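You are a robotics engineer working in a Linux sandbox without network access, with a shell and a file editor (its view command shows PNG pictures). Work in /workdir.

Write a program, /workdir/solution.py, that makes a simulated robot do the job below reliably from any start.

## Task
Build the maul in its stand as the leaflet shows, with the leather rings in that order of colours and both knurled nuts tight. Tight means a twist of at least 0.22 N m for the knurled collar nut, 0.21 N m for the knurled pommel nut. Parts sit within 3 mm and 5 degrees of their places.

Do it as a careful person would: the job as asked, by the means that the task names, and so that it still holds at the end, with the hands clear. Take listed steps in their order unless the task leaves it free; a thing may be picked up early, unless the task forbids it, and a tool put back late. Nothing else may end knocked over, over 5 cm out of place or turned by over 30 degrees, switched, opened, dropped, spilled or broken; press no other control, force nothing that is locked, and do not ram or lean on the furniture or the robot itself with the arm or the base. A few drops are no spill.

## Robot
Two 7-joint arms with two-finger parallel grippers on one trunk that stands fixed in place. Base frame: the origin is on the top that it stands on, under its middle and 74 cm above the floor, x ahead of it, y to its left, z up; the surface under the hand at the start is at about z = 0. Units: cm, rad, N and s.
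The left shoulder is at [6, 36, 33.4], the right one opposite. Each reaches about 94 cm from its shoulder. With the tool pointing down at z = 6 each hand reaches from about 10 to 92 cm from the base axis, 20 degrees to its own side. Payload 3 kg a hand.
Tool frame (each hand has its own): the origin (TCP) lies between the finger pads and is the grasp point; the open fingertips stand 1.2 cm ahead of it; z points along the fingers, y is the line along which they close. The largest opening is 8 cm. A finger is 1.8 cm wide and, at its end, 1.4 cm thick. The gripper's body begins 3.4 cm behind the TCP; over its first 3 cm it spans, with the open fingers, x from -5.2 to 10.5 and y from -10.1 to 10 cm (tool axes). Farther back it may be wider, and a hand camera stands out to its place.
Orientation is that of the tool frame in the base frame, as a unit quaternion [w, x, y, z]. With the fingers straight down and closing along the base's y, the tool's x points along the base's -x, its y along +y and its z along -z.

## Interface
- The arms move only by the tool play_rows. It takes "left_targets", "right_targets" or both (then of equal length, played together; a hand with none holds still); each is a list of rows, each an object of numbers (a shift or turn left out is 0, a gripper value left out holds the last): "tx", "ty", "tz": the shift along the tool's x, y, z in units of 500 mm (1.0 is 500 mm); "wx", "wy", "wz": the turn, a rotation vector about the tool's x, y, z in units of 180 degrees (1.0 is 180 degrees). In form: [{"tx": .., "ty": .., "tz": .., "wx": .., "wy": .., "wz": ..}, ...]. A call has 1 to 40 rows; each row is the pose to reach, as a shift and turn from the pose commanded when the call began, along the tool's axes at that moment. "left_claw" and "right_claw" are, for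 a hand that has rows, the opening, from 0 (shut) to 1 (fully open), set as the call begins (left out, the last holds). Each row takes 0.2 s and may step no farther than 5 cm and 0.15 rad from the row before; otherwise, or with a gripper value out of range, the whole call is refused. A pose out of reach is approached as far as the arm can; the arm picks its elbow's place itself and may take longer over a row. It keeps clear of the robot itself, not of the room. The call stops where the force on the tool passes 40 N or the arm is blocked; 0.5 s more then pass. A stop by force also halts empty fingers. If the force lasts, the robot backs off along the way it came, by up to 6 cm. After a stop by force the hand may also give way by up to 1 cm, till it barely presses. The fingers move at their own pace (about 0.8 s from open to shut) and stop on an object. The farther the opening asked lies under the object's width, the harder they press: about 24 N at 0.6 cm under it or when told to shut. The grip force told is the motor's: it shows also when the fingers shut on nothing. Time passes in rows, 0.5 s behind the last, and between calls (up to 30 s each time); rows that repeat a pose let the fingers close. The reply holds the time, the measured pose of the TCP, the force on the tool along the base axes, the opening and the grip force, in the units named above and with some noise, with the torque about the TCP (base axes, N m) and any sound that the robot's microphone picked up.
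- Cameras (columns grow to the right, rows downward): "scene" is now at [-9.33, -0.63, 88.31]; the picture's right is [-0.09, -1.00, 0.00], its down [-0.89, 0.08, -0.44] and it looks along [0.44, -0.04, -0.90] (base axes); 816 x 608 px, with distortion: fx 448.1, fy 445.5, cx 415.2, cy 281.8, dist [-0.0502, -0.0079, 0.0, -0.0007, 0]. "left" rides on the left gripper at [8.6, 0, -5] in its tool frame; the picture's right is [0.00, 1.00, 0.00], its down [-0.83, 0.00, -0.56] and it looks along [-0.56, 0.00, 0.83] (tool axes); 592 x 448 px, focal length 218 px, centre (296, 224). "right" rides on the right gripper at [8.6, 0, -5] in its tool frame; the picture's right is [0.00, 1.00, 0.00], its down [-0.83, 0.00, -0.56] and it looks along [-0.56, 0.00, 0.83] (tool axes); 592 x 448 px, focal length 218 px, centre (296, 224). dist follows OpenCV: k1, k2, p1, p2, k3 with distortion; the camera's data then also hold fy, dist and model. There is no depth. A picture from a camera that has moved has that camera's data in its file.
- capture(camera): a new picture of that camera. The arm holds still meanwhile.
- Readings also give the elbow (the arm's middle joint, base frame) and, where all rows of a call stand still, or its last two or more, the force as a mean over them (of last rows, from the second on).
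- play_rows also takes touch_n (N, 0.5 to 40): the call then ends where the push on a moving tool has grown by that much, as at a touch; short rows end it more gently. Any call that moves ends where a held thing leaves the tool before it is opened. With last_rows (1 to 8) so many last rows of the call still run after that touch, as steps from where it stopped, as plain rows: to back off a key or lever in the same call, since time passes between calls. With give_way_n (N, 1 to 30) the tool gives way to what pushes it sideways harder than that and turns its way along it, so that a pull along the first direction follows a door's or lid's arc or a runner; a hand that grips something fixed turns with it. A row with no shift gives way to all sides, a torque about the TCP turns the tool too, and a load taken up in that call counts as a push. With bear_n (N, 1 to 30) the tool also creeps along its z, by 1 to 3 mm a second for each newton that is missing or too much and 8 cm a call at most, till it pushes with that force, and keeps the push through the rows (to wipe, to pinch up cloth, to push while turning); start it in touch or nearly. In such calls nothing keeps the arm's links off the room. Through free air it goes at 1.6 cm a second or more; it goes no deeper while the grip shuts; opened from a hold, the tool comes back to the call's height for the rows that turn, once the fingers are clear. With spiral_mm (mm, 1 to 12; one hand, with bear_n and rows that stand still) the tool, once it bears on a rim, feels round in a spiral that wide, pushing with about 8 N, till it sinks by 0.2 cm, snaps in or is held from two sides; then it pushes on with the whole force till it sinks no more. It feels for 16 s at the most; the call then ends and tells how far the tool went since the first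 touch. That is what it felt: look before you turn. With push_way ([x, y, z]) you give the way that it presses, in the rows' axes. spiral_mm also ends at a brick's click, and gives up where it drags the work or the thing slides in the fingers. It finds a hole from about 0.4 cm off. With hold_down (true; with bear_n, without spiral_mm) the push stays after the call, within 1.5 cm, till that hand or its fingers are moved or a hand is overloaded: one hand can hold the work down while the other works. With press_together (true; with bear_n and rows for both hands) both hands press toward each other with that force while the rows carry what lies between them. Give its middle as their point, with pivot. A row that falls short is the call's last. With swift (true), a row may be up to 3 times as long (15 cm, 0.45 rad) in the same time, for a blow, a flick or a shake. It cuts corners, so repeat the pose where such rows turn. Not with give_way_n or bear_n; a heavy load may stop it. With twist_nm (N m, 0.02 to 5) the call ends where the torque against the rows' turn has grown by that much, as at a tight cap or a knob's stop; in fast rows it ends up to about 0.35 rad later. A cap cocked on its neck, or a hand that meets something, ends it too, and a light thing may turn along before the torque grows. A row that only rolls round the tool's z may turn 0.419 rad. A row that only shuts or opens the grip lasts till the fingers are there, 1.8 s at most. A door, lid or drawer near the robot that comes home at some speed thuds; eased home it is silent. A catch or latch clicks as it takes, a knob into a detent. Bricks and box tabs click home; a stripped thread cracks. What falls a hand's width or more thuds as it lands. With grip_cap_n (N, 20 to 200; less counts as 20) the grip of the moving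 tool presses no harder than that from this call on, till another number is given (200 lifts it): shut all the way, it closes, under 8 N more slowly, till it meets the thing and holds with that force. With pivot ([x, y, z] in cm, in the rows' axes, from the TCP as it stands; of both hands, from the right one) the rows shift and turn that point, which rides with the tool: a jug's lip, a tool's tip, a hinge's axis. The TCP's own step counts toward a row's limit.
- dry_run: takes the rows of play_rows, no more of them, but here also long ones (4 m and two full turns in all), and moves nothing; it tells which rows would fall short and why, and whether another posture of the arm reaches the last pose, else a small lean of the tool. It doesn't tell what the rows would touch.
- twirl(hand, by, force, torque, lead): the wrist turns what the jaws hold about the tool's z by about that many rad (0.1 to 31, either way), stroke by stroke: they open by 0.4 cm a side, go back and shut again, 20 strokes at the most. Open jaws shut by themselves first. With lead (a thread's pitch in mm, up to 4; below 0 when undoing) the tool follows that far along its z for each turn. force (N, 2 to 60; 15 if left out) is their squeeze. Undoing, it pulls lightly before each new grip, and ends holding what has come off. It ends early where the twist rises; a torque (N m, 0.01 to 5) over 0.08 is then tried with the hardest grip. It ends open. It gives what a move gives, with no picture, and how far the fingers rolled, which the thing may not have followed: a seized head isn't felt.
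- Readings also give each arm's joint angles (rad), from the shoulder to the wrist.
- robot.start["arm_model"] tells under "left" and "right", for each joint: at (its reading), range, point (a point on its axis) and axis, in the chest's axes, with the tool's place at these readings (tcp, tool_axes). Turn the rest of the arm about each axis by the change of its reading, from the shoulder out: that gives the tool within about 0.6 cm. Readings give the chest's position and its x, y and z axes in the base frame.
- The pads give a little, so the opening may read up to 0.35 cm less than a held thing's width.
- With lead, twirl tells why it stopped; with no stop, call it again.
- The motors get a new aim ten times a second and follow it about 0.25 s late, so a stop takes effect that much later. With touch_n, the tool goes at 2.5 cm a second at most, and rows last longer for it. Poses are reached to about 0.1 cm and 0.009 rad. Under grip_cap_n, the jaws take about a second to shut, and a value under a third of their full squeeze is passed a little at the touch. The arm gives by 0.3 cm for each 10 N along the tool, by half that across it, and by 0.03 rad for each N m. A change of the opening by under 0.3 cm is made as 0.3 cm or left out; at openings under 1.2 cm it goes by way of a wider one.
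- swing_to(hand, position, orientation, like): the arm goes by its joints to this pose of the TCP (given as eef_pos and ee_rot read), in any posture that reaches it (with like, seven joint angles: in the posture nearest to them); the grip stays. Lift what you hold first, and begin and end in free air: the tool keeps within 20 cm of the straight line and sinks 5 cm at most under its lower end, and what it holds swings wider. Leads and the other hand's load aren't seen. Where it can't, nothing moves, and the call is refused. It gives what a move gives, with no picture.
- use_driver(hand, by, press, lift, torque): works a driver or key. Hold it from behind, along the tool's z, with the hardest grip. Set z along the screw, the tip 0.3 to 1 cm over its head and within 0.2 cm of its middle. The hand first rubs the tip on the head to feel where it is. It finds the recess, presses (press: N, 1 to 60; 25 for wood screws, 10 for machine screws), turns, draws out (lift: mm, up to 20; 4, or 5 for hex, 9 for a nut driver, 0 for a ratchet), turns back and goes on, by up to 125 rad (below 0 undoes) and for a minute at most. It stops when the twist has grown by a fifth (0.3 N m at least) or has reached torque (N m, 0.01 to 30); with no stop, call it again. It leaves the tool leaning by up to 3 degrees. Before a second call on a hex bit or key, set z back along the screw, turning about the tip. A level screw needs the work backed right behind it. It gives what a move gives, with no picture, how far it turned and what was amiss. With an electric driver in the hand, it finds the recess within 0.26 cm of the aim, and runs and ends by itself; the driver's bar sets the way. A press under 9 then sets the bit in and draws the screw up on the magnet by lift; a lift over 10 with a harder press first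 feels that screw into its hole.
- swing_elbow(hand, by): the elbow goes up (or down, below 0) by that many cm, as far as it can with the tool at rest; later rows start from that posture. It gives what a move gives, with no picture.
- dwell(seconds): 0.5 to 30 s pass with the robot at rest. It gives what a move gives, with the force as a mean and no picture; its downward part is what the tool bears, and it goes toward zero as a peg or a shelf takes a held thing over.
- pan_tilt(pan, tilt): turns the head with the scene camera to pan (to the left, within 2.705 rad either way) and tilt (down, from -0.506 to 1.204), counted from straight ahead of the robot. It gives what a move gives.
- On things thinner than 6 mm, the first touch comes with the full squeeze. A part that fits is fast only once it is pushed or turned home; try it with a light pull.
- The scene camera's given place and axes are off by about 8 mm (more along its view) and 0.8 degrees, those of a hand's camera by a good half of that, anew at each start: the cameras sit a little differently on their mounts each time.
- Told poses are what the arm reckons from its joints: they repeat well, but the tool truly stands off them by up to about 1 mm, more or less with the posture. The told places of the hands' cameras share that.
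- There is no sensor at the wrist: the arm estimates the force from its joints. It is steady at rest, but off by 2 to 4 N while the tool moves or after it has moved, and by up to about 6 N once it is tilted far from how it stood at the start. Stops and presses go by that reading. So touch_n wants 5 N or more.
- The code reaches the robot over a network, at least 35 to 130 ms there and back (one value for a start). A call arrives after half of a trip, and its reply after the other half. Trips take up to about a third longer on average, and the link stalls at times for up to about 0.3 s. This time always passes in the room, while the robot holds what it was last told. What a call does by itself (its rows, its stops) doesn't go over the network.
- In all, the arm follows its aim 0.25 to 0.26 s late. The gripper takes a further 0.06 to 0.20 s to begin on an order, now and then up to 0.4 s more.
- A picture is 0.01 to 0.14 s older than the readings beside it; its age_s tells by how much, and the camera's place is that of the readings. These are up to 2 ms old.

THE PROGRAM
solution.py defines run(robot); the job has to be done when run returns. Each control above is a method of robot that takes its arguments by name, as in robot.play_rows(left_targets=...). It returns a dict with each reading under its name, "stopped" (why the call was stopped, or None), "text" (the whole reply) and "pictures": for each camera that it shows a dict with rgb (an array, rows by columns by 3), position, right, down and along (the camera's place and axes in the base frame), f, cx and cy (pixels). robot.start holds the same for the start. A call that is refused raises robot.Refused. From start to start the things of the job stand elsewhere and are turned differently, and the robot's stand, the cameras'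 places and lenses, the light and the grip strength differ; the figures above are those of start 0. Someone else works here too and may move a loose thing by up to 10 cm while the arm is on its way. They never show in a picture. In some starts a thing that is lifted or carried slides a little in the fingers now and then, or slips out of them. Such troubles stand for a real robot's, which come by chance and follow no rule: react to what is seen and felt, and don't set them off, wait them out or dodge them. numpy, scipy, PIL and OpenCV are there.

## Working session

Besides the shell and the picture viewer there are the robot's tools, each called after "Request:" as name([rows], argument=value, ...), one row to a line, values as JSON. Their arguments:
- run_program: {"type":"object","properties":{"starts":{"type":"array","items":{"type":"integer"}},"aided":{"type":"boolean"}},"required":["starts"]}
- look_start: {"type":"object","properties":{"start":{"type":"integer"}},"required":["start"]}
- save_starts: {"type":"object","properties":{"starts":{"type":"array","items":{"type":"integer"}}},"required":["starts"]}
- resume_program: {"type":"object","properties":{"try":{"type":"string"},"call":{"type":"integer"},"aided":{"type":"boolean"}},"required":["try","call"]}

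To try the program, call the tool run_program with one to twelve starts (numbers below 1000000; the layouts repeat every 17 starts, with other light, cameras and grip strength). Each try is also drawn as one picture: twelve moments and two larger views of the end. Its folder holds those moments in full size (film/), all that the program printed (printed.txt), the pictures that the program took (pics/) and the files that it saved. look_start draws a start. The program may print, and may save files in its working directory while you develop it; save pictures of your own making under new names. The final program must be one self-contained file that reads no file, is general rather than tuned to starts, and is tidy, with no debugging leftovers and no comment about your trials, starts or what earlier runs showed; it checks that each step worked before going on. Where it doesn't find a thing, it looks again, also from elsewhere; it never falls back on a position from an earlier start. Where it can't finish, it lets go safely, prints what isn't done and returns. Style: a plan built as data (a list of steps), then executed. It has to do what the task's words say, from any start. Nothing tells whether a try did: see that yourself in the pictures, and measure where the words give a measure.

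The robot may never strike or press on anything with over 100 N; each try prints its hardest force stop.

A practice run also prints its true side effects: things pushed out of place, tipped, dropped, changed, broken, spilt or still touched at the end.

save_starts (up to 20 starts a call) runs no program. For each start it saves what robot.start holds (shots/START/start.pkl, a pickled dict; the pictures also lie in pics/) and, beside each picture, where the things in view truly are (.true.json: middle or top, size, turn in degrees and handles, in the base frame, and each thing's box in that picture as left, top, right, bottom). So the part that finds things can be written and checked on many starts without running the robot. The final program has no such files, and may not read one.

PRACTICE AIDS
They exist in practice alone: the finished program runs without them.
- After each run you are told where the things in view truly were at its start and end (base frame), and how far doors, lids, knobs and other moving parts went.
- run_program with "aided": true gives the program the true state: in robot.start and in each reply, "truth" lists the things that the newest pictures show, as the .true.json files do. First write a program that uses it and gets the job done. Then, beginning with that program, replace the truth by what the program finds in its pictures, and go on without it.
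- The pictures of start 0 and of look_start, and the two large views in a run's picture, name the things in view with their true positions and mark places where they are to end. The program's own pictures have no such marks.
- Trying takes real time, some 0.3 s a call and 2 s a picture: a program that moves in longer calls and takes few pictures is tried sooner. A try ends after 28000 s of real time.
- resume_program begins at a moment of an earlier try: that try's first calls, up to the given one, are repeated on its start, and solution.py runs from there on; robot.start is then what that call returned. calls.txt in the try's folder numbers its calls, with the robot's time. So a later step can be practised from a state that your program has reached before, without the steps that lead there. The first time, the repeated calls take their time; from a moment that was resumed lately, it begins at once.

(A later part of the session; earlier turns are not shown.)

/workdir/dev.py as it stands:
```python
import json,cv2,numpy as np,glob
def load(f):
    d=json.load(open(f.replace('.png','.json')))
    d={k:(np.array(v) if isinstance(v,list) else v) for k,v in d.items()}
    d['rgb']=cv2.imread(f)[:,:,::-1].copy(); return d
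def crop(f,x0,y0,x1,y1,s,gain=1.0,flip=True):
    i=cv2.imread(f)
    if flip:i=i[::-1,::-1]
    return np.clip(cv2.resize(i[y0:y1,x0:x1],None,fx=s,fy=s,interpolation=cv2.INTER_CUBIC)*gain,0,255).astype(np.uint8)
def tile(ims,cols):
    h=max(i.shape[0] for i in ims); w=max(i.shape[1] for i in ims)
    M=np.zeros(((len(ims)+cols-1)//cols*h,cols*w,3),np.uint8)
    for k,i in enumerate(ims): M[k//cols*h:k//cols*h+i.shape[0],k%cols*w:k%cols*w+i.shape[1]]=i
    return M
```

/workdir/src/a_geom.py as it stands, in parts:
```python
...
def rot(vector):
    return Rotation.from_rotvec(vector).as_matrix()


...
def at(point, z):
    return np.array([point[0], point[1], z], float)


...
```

View /workdir/v/a.png

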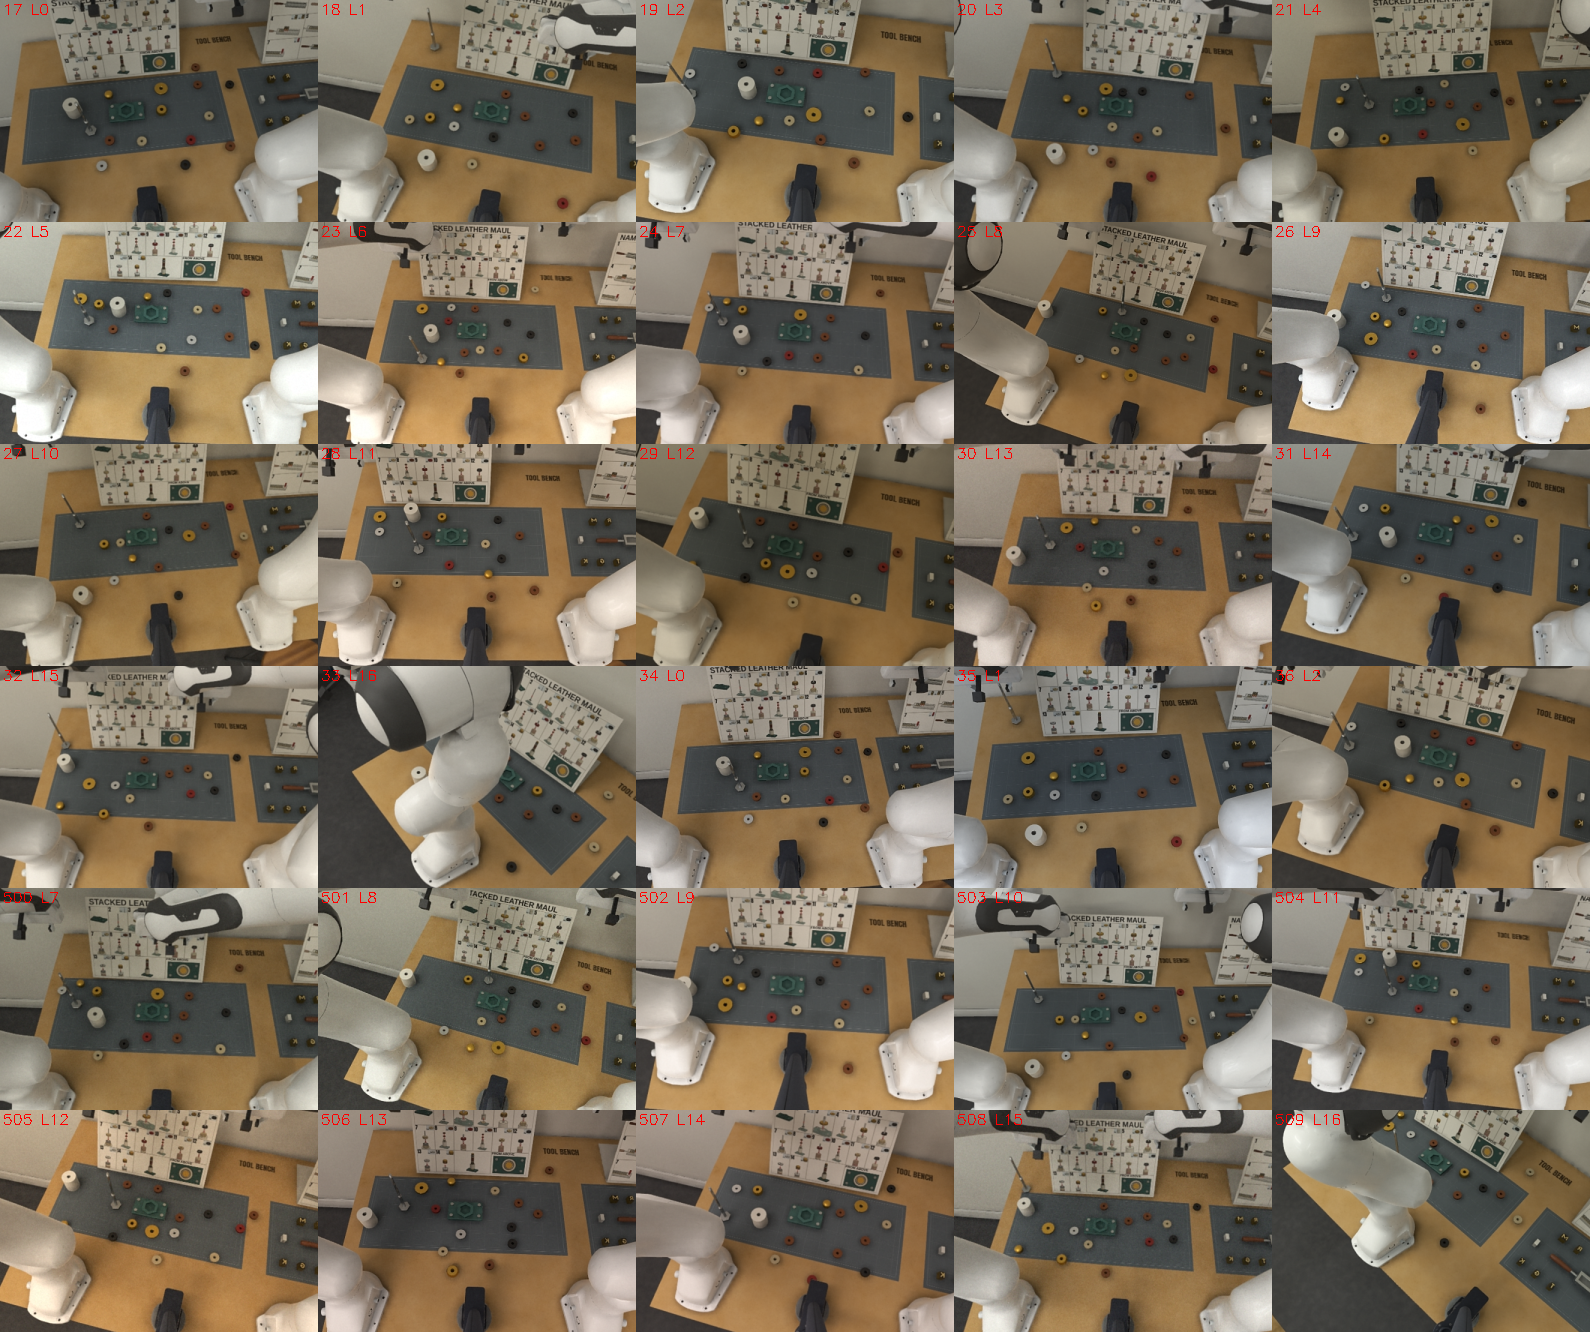

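View /workdir/v/b.png

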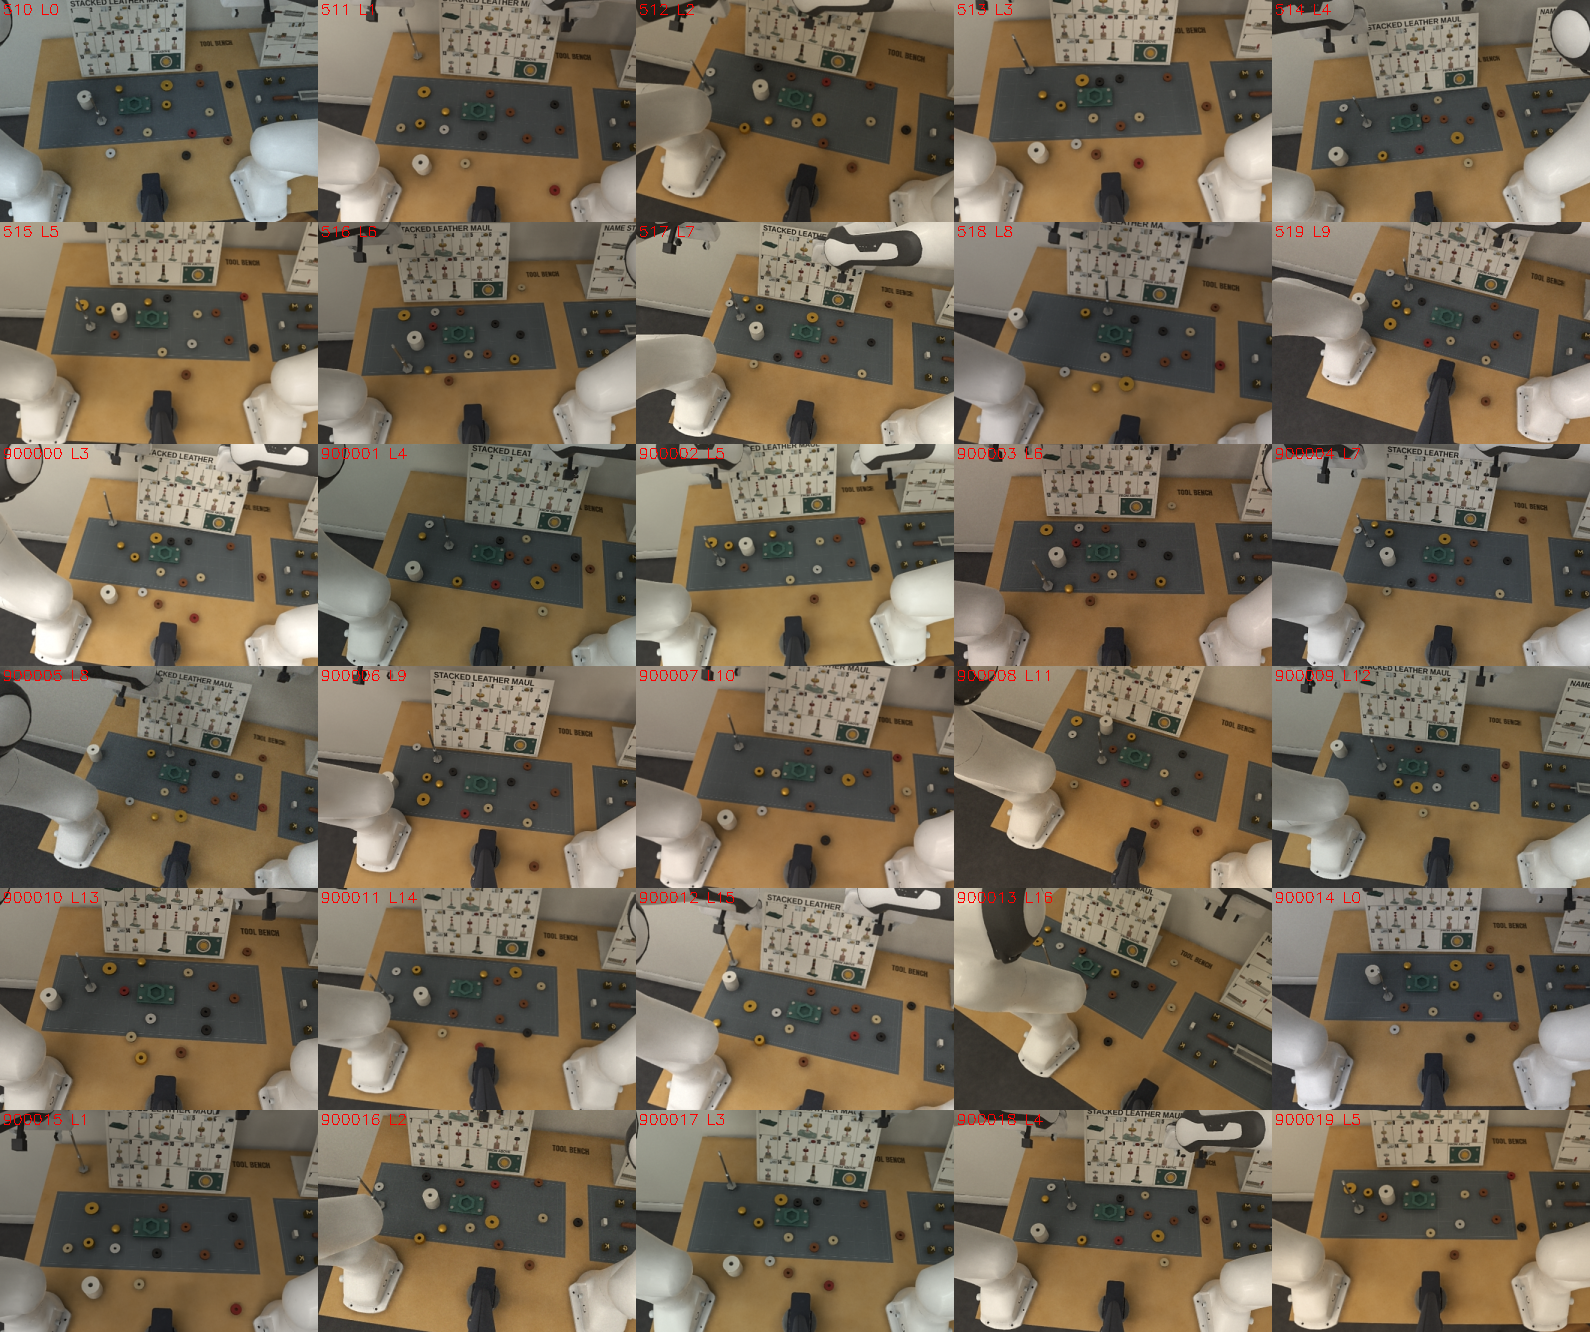

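```bash
cd /workdir && cat > t14.py <<'EOF'
exec(open('src/a_geom.py').read())
from dev import *
def proj(p,P):
    c=(P-p['position'])@np.stack([p['right'],p['down'],p['along']],1); x=c[...,:2]/c[...,2:]
    if 'dist' in p:
        k1,k2,p1,p2,k3=p['dist']; r=(x**2).sum(-1,keepdims=True); x=x*(1+k1*r+k2*r*r)
    return x*[p['f'],p.get('fy',p['f'])]+[p['cx'],p['cy']]
ims=[]
for s in [502,511,513,900003,900006,900009,900010,900014,900015,900017,900019,900001]:
    p=load(f'shots/{s}/pics/000_scene.png'); T=json.load(open(f'shots/{s}/pics/000_scene.true.json'))['things']
    L=[t for t in T if t['name']=='maul leaflet'][0]; R=rot([0,0,np.radians(L['yaw']+90)])
    a,b=np.meshgrid(np.arange(22,-22,-.085),np.arange(27,-1,-.085))
    G=np.stack([-9.65+b*.5,a,b*.866],-1)@R.T+at(L['centre'],0)
    uv=proj(p,G).astype(np.float32); i=cv2.remap(p['rgb'],uv[...,0],uv[...,1],cv2.INTER_CUBIC)[:,:,::-1].astype(float)
    ims.append(np.clip(i*230/np.percentile(i,85,axis=(0,1)),0,255).astype(np.uint8))
cv2.imwrite('v/a.png',tile(ims,3))
EOF
python3 t14.py
```

```text
(no output)
```

View /workdir/v/a.png

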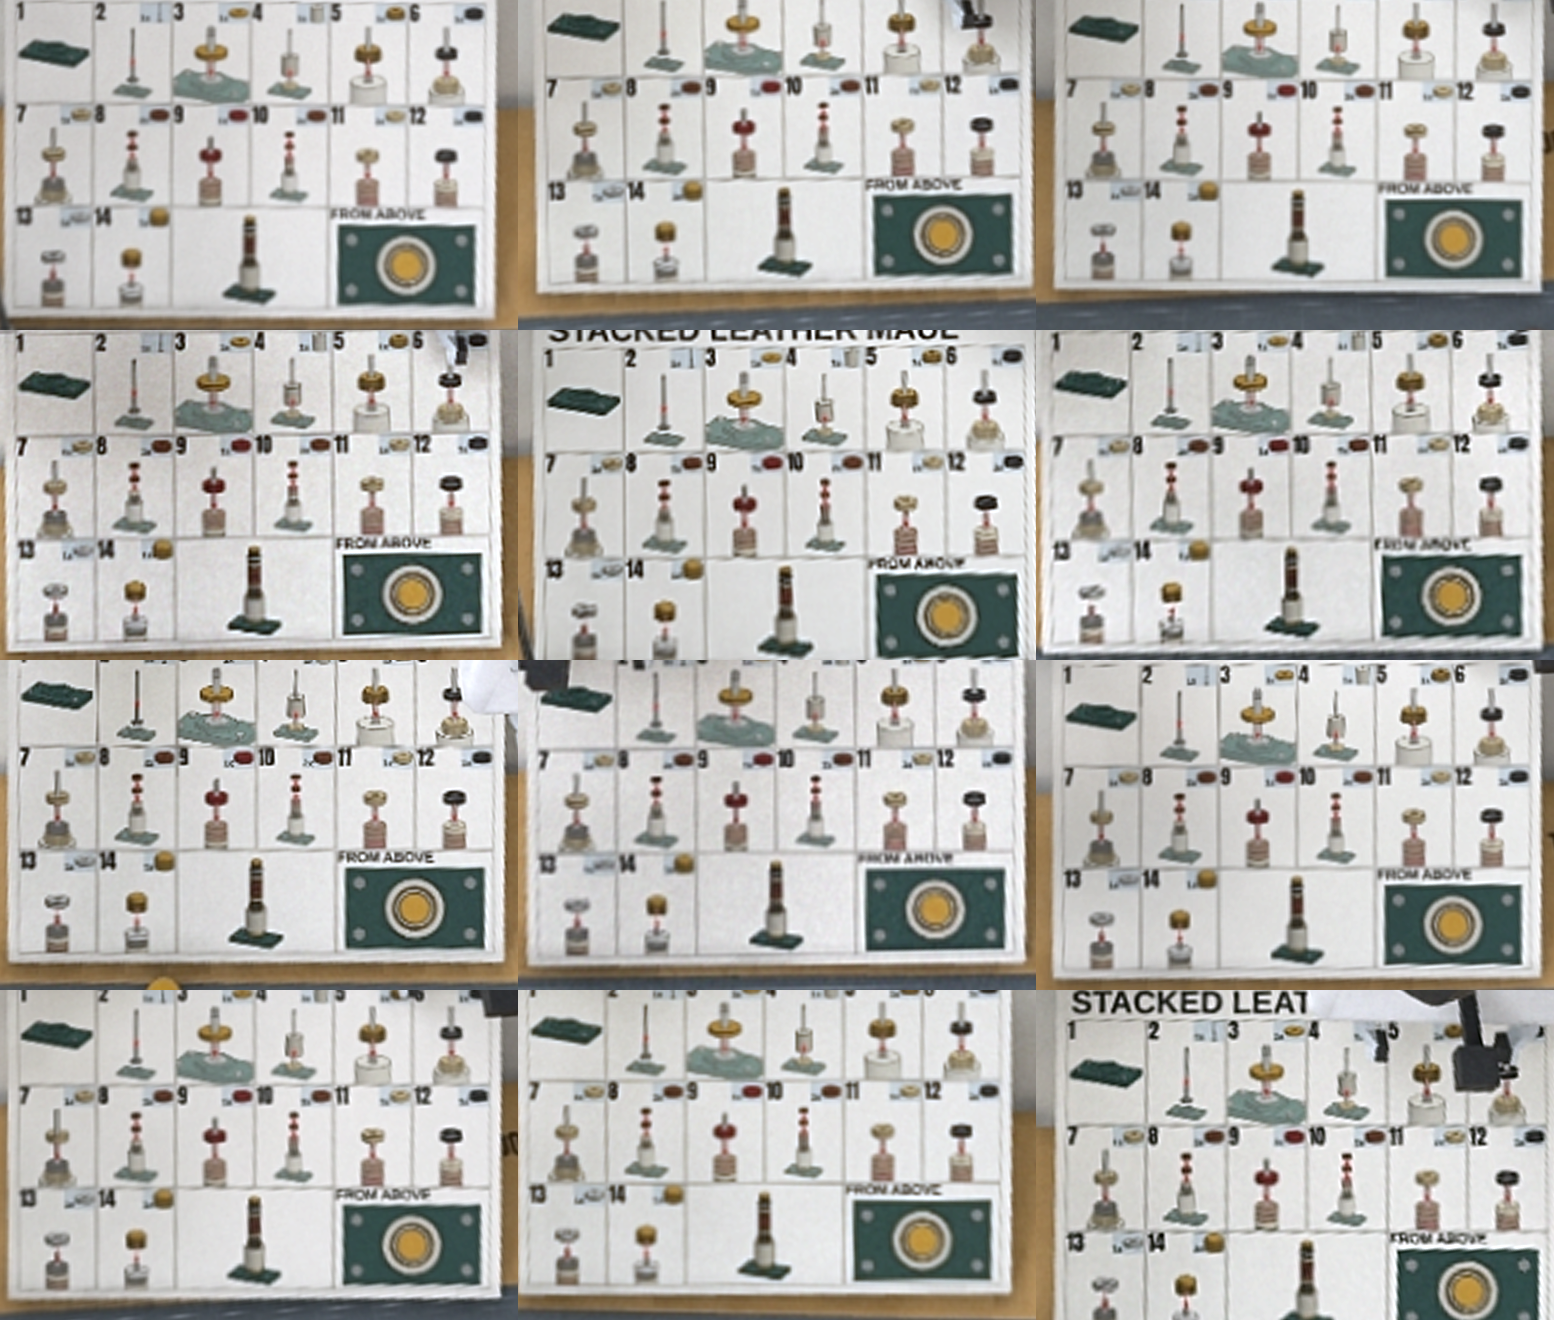

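```bash
cd /workdir; ls runs | tail -22; for r in 012 013 018 020 024 028; do echo $r; ls runs/${r}_*/pics/*.png | xargs -n1 basename | tr '\n' ' '; echo; done
```

```text
011_start3
012_start1
013_start1
014_start1
015_start1
016_start1
017_start1
018_start1
019_start1
020_start1
021_start14
022_start1
023_start1
024_start1
025_start1
026_start1
027_start1
028_start1
029_start1
030_start1
031_start1
032_start1
012
025_left.png 034_left.png 041_left.png 045_left.png 049_scene.png 061_right.png 069_right.png 079_right.png 082_scene.png 
013
095_right.png 102_right.png 107_right.png 110_scene.png 111_right.png 
018
259_left.png 262_left.png 272_right.png 276_right.png 280_right.png 282_right.png 284_right.png 287_scene.png 291_right.png 294_right.png 298_right.png 300_right.png 302_right.png 305_scene.png 
020
309_scene.png 313_right.png 316_right.png 319_right.png 322_right.png 334_left.png 337_left.png 340_left.png 343_left.png 
024
358_left.png 361_left.png 365_left.png 368_left.png 375_left.png 378_left.png 382_left.png 385_left.png 396_right.png 399_right.png 403_right.png 406_right.png 412_right.png 415_right.png 419_right.png 423_right.png 429_right.png 432_right.png 436_right.png 439_right.png 445_right.png 449_right.png 453_right.png 456_right.png 462_right.png 465_right.png 469_right.png 472_right.png 473_scene.png 
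028
380_right.png 383_right.png 387_right.png 390_right.png 397_right.png 400_right.png 404_right.png 407_right.png 413_right.png 416_right.png 421_right.png 424_right.png 430_right.png 433_right.png 437_right.png 440_right.png 447_right.png 450_right.png 454_right.png 457_right.png 463_right.png 466_right.png 470_right.png 473_right.png 474_scene.png 476_scene.png 
```

```bash
cd /workdir && cat > t15.py <<'EOF'
from dev import *
F=[f'runs/012_start1/pics/{n}.png' for n in '025_left 034_left 041_left 045_left 061_right 069_right'.split()]+[f'runs/013_start1/pics/{n}.png' for n in '095_right 102_right'.split()]+[f'runs/024_start1/pics/{n}.png' for n in '358_left 365_left 375_left 382_left'.split()]+[f'runs/028_start1/pics/{n}_right.png' for n in '447 454 463 470'.split()]
cv2.imwrite('v/a.png',tile([crop(f,200,110,392,290,2,1.4) for f in F],4))
EOF
python3 t15.py
```

```text
(no output)
```

View /workdir/v/a.png

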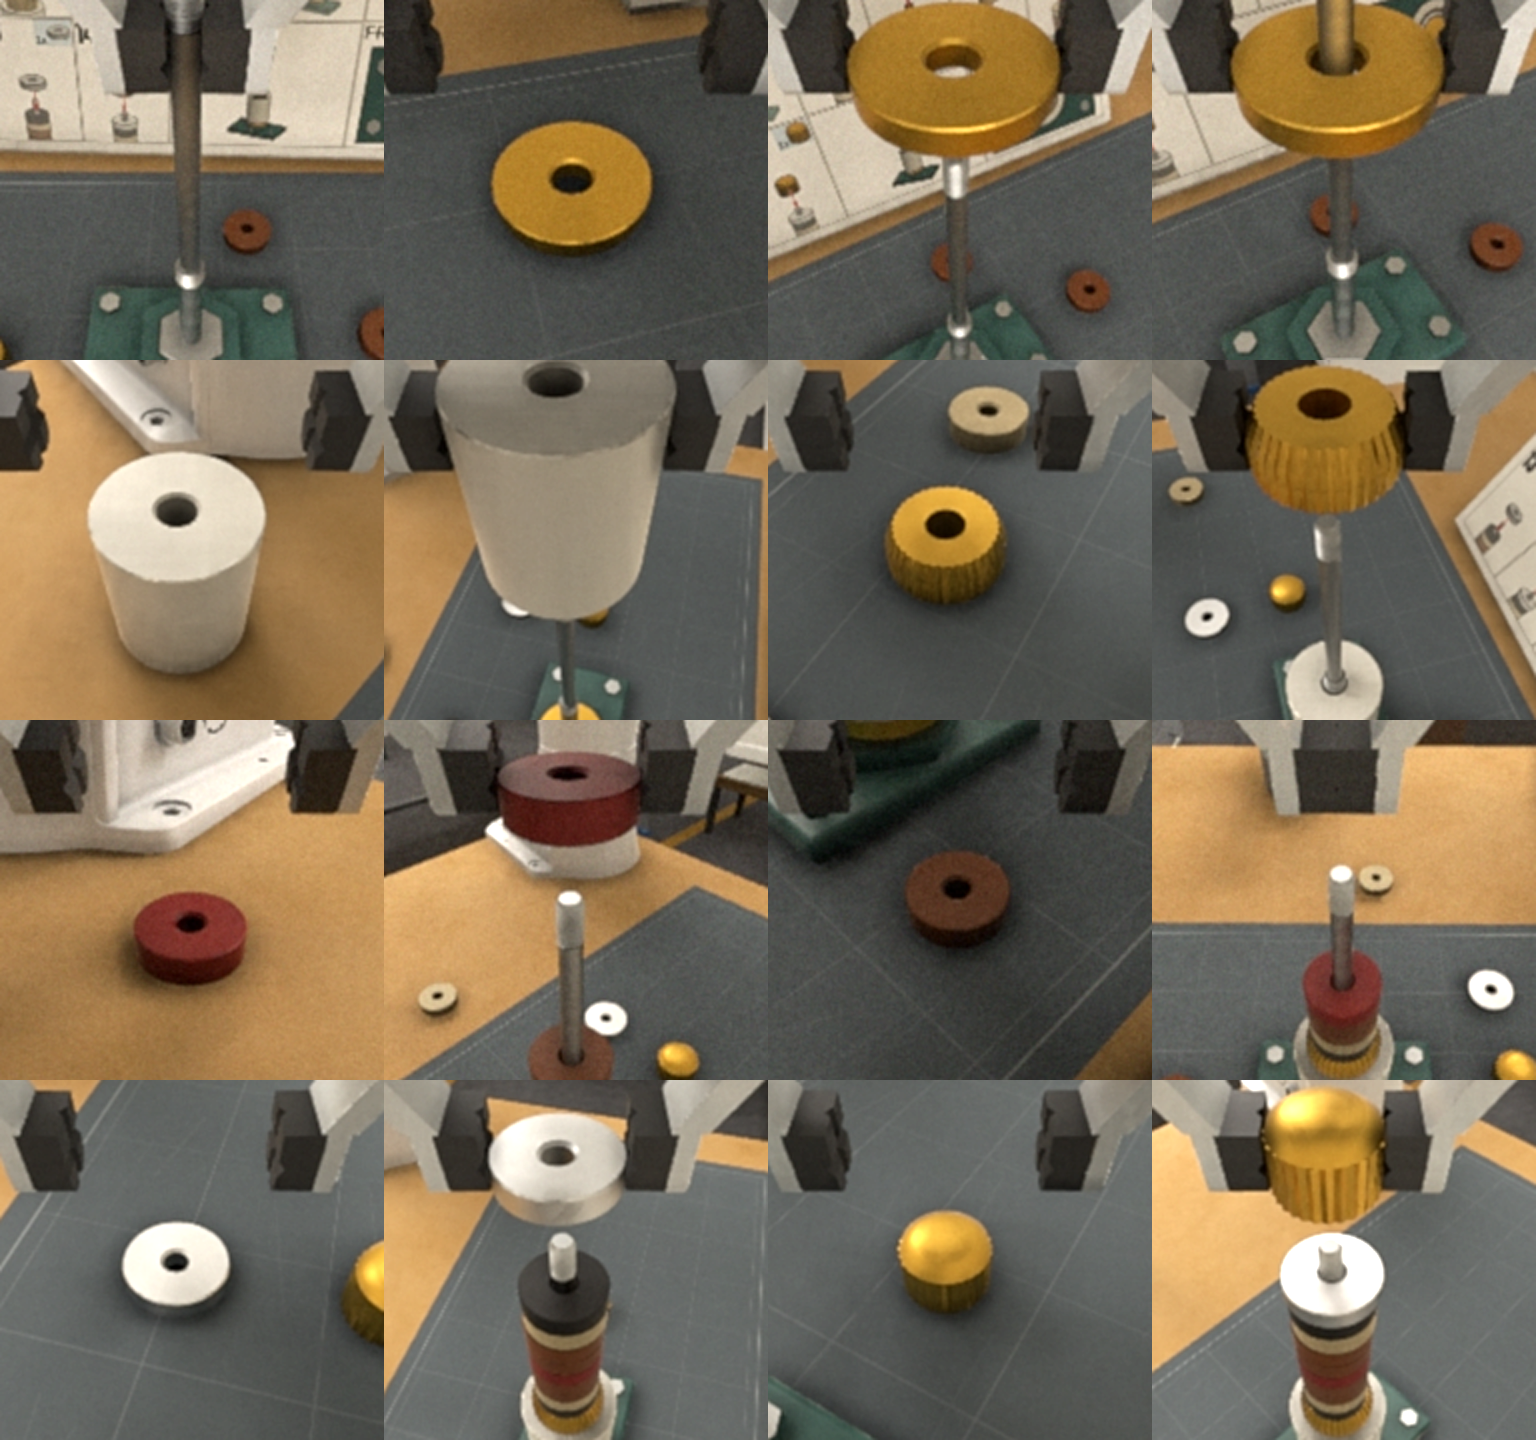

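```bash
cd /workdir && cat > t16.py <<'EOF'
from dev import *
import os,collections,pickle
S=[d for d in os.listdir('shots')]
rows=collections.defaultdict(list)
for s in S:
  for cam in ('scene','left','right'):
    p=load(f'shots/{s}/pics/000_{cam}.png'); T=json.load(open(f'shots/{s}/pics/000_{cam}.true.json'))['things']
    L=np.log(p['rgb'].astype(np.float32)+4)
    for t in T:
        n=t['name']
        if not any(k in n for k in('leather ring','knurled','nylon head','brass washer','butt plate')): continue
        x0,y0,x1,y1=t['box']; w,h=x1-x0,y1-y0
        if x0<20 or y0<20 or x1>L.shape[1]-20 or y1>L.shape[0]-20 or h<.6*w: continue
        cx,cy=(x0+x1)/2,(y0+y1)/2; a=np.arange(24)*np.pi/12
        f=lambda k:cv2.remap(L,(cx+k*w/2*np.cos(a))[None].astype(np.float32),(cy+k*h/2*np.sin(a))[None].astype(np.float32),cv2.INTER_LINEAR)[0]
        i=np.median(f(.5),0); o=f(1.8); 
        if (o[:,0]-o[:,2]).std()>.12: continue
        o=np.median(o,0); rows[n,'wood' if o[0]-o[2]>.45 else 'mat','scene' if cam=='scene' else 'hand'].append((i,o))
def ch(v): return np.stack([v.mean(-1),v[...,0]-v[...,1],v[...,1]-v[...,2]],-1)
np.set_printoptions(precision=2,suppress=True)
for k in sorted(rows):
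    v=np.array(rows[k]); d=ch(v[:,0]-v[:,1]); 
    print(k,len(v),'rel',np.median(d,0),'sd',1.48*np.median(abs(d-np.median(d,0)),0),'| bg',np.median(ch(v[:,1]),0),ch(v[:,1]).std(0))
EOF
python3 t16.py
```

```text
Traceback (most recent call last):
  File "/workdir/t16.py", line 12, in <module>
    x0,y0,x1,y1=t['box']; w,h=x1-x0,y1-y0
                ~^^^^^^^
KeyError: 'box'
```

```bash
cd /workdir && sed -i "s/        x0,y0,x1,y1=t\['box'\]/        if 'box' not in t: continue\n        x0,y0,x1,y1=t['box']/" t16.py && python3 t16.py
```

```text
('black leather ring', 'mat', 'hand') 38 rel [-0.62  0.1   0.08] sd [0.1  0.01 0.02] | bg [ 4.2  -0.05  0.02] [0.13 0.03 0.04]
('black leather ring', 'mat', 'scene') 100 rel [-0.68  0.11  0.09] sd [0.05 0.01 0.01] | bg [ 4.2  -0.04  0.02] [0.12 0.04 0.04]
('black leather ring', 'wood', 'hand') 4 rel [-1.01 -0.2  -0.36] sd [0.02 0.01 0.01] | bg [4.5  0.24 0.46] [0.12 0.01 0.03]
('black leather ring', 'wood', 'scene') 31 rel [-1.07 -0.18 -0.35] sd [0.05 0.03 0.02] | bg [4.54 0.25 0.47] [0.11 0.04 0.05]
('brown leather ring', 'mat', 'hand') 80 rel [-0.2   0.53  0.44] sd [0.08 0.03 0.05] | bg [ 4.18 -0.05  0.02] [0.12 0.03 0.04]
('brown leather ring', 'mat', 'scene') 207 rel [-0.21  0.53  0.44] sd [0.03 0.02 0.03] | bg [ 4.2  -0.05  0.01] [0.12 0.04 0.04]
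('brown leather ring', 'wood', 'hand') 15 rel [-0.57  0.23 -0.02] sd [0.03 0.01 0.02] | bg [4.49 0.26 0.49] [0.13 0.03 0.04]
('brown leather ring', 'wood', 'scene') 56 rel [-0.58  0.23 -0.01] sd [0.04 0.01 0.03] | bg [4.6  0.26 0.48] [0.12 0.03 0.04]
('butt plate', 'mat', 'hand') 11 rel [0.83 0.07 0.05] sd [0.12 0.01 0.01] | bg [ 4.32 -0.05  0.01] [0.09 0.03 0.03]
('butt plate', 'mat', 'scene') 37 rel [0.72 0.08 0.07] sd [0.04 0.01 0.01] | bg [ 4.22 -0.05  0.02] [0.13 0.04 0.04]
('butt plate', 'wood', 'scene') 4 rel [ 0.34 -0.22 -0.39] sd [0.02 0.   0.  ] | bg [4.65 0.23 0.41] [0.04 0.03 0.03]
('cream leather ring', 'mat', 'hand') 11 rel [0.55 0.17 0.28] sd [0.01 0.01 0.01] | bg [ 4.27 -0.05  0.01] [0.14 0.03 0.04]
('cream leather ring', 'mat', 'scene') 88 rel [0.57 0.17 0.27] sd [0.03 0.01 0.01] | bg [ 4.21 -0.05  0.01] [0.11 0.04 0.04]
('cream leather ring', 'wood', 'hand') 8 rel [ 0.21 -0.13 -0.19] sd [0.02 0.01 0.01] | bg [4.38 0.26 0.49] [0.09 0.05 0.06]
('cream leather ring', 'wood', 'scene') 34 rel [ 0.19 -0.13 -0.18] sd [0.03 0.   0.01] | bg [4.56 0.26 0.48] [0.13 0.04 0.05]
('knurled collar nut', 'mat', 'hand') 26 rel [0.24 0.32 0.94] sd [0.17 0.02 0.03] | bg [ 4.18 -0.04  0.04] [0.1  0.03 0.04]
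('knurled collar nut', 'mat', 'scene') 54 rel [-0.12  0.33  1.1 ] sd [0.22 0.02 0.19] | bg [ 4.14 -0.05  0.02] [0.1  0.04 0.04]
('knurled collar nut', 'wood', 'scene') 4 rel [-0.09  0.01  0.46] sd [0.02 0.01 0.01] | bg [4.61 0.28 0.48] [0.01 0.03 0.01]
('knurled pommel nut', 'mat', 'hand') 17 rel [0.26 0.33 0.99] sd [0.1  0.01 0.02] | bg [ 4.17 -0.06  0.01] [0.14 0.03 0.04]
('knurled pommel nut', 'mat', 'scene') 48 rel [0.26 0.33 0.97] sd [0.05 0.02 0.03] | bg [ 4.12 -0.05  0.01] [0.14 0.03 0.04]
('knurled pommel nut', 'wood', 'scene') 5 rel [-0.15  0.04  0.53] sd [0.04 0.01 0.02] | bg [4.49 0.26 0.5 ] [0.06 0.04 0.04]
('nylon head', 'mat', 'hand') 2 rel [0.84 0.1  0.09] sd [0.04 0.03 0.01] | bg [ 4.2  -0.04  0.07] [0.14 0.02 0.03]
('nylon head', 'mat', 'scene') 24 rel [0.7 0.1 0.1] sd [0.08 0.01 0.01] | bg [ 4.14 -0.05  0.01] [0.09 0.04 0.04]
('nylon head', 'wood', 'hand') 2 rel [ 0.44 -0.21 -0.37] sd [0.01 0.   0.  ] | bg [4.73 0.26 0.5 ] [0.06 0.01 0.03]
('red leather ring', 'mat', 'hand') 10 rel [-0.27  1.    0.12] sd [0.05 0.04 0.02] | bg [ 4.1  -0.03  0.02] [0.14 0.03 0.03]
('red leather ring', 'mat', 'scene') 35 rel [-0.29  0.99  0.12] sd [0.03 0.02 0.01] | bg [ 4.23 -0.04  0.02] [0.14 0.03 0.03]
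('red leather ring', 'wood', 'scene') 10 rel [-0.66  0.72 -0.33] sd [0.04 0.04 0.01] | bg [4.64 0.24 0.46] [0.09 0.02 0.03]
('wide brass washer', 'mat', 'hand') 30 rel [0.33 0.32 0.97] sd [0.14 0.02 0.03] | bg [ 4.27 -0.06  0.03] [0.12 0.03 0.04]
('wide brass washer', 'mat', 'scene') 63 rel [0.25 0.34 0.97] sd [0.07 0.01 0.03] | bg [ 4.2  -0.05  0.02] [0.12 0.04 0.04]
```

```bash
cd /workdir
for r in 014 015 016 017 029 030; do echo $r; ls runs/${r}_*/pics/*.png | xargs -n1 basename | tr '\n' ' '; echo; done; cat > t15.py <<'EOF'
from dev import *
F=sorted(glob.glob('runs/014_start1/pics/*left.png'))[:2]+sorted(glob.glob('runs/017_start1/pics/*left.png'))[-3:]+sorted(glob.glob('runs/016_start1/pics/*left.png'))[:1]
print(F)
cv2.imwrite('v/a.png',tile([crop(f,220,40,372,260,3,1.3) for f in F],3))
EOF
python3 t15.py
```

```text
014
113_right.png 123_left.png 126_left.png 127_scene.png 129_scene.png 131_scene.png 134_scene.png 136_scene.png 138_scene.png 141_scene.png 143_scene.png 145_scene.png 148_scene.png 
015
152_scene.png 162_scene.png 183_scene.png 202_scene.png 221_scene.png 223_left.png 
016
223_scene.png 225_scene.png 227_scene.png 229_scene.png 231_scene.png 233_scene.png 235_scene.png 237_scene.png 239_scene.png 241_scene.png 243_scene.png 245_scene.png 247_scene.png 249_scene.png 251_scene.png 253_scene.png 255_scene.png 257_scene.png 
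017
216_scene.png 222_scene.png 228_scene.png 234_scene.png 240_scene.png 246_scene.png 252_scene.png 255_left.png 
029
479_scene.png 482_scene.png 484_scene.png 486_scene.png 
030
488_scene.png 491_scene.png 493_scene.png 495_scene.png 497_scene.png 
['runs/014_start1/pics/123_left.png', 'runs/014_start1/pics/126_left.png', 'runs/017_start1/pics/255_left.png']
```

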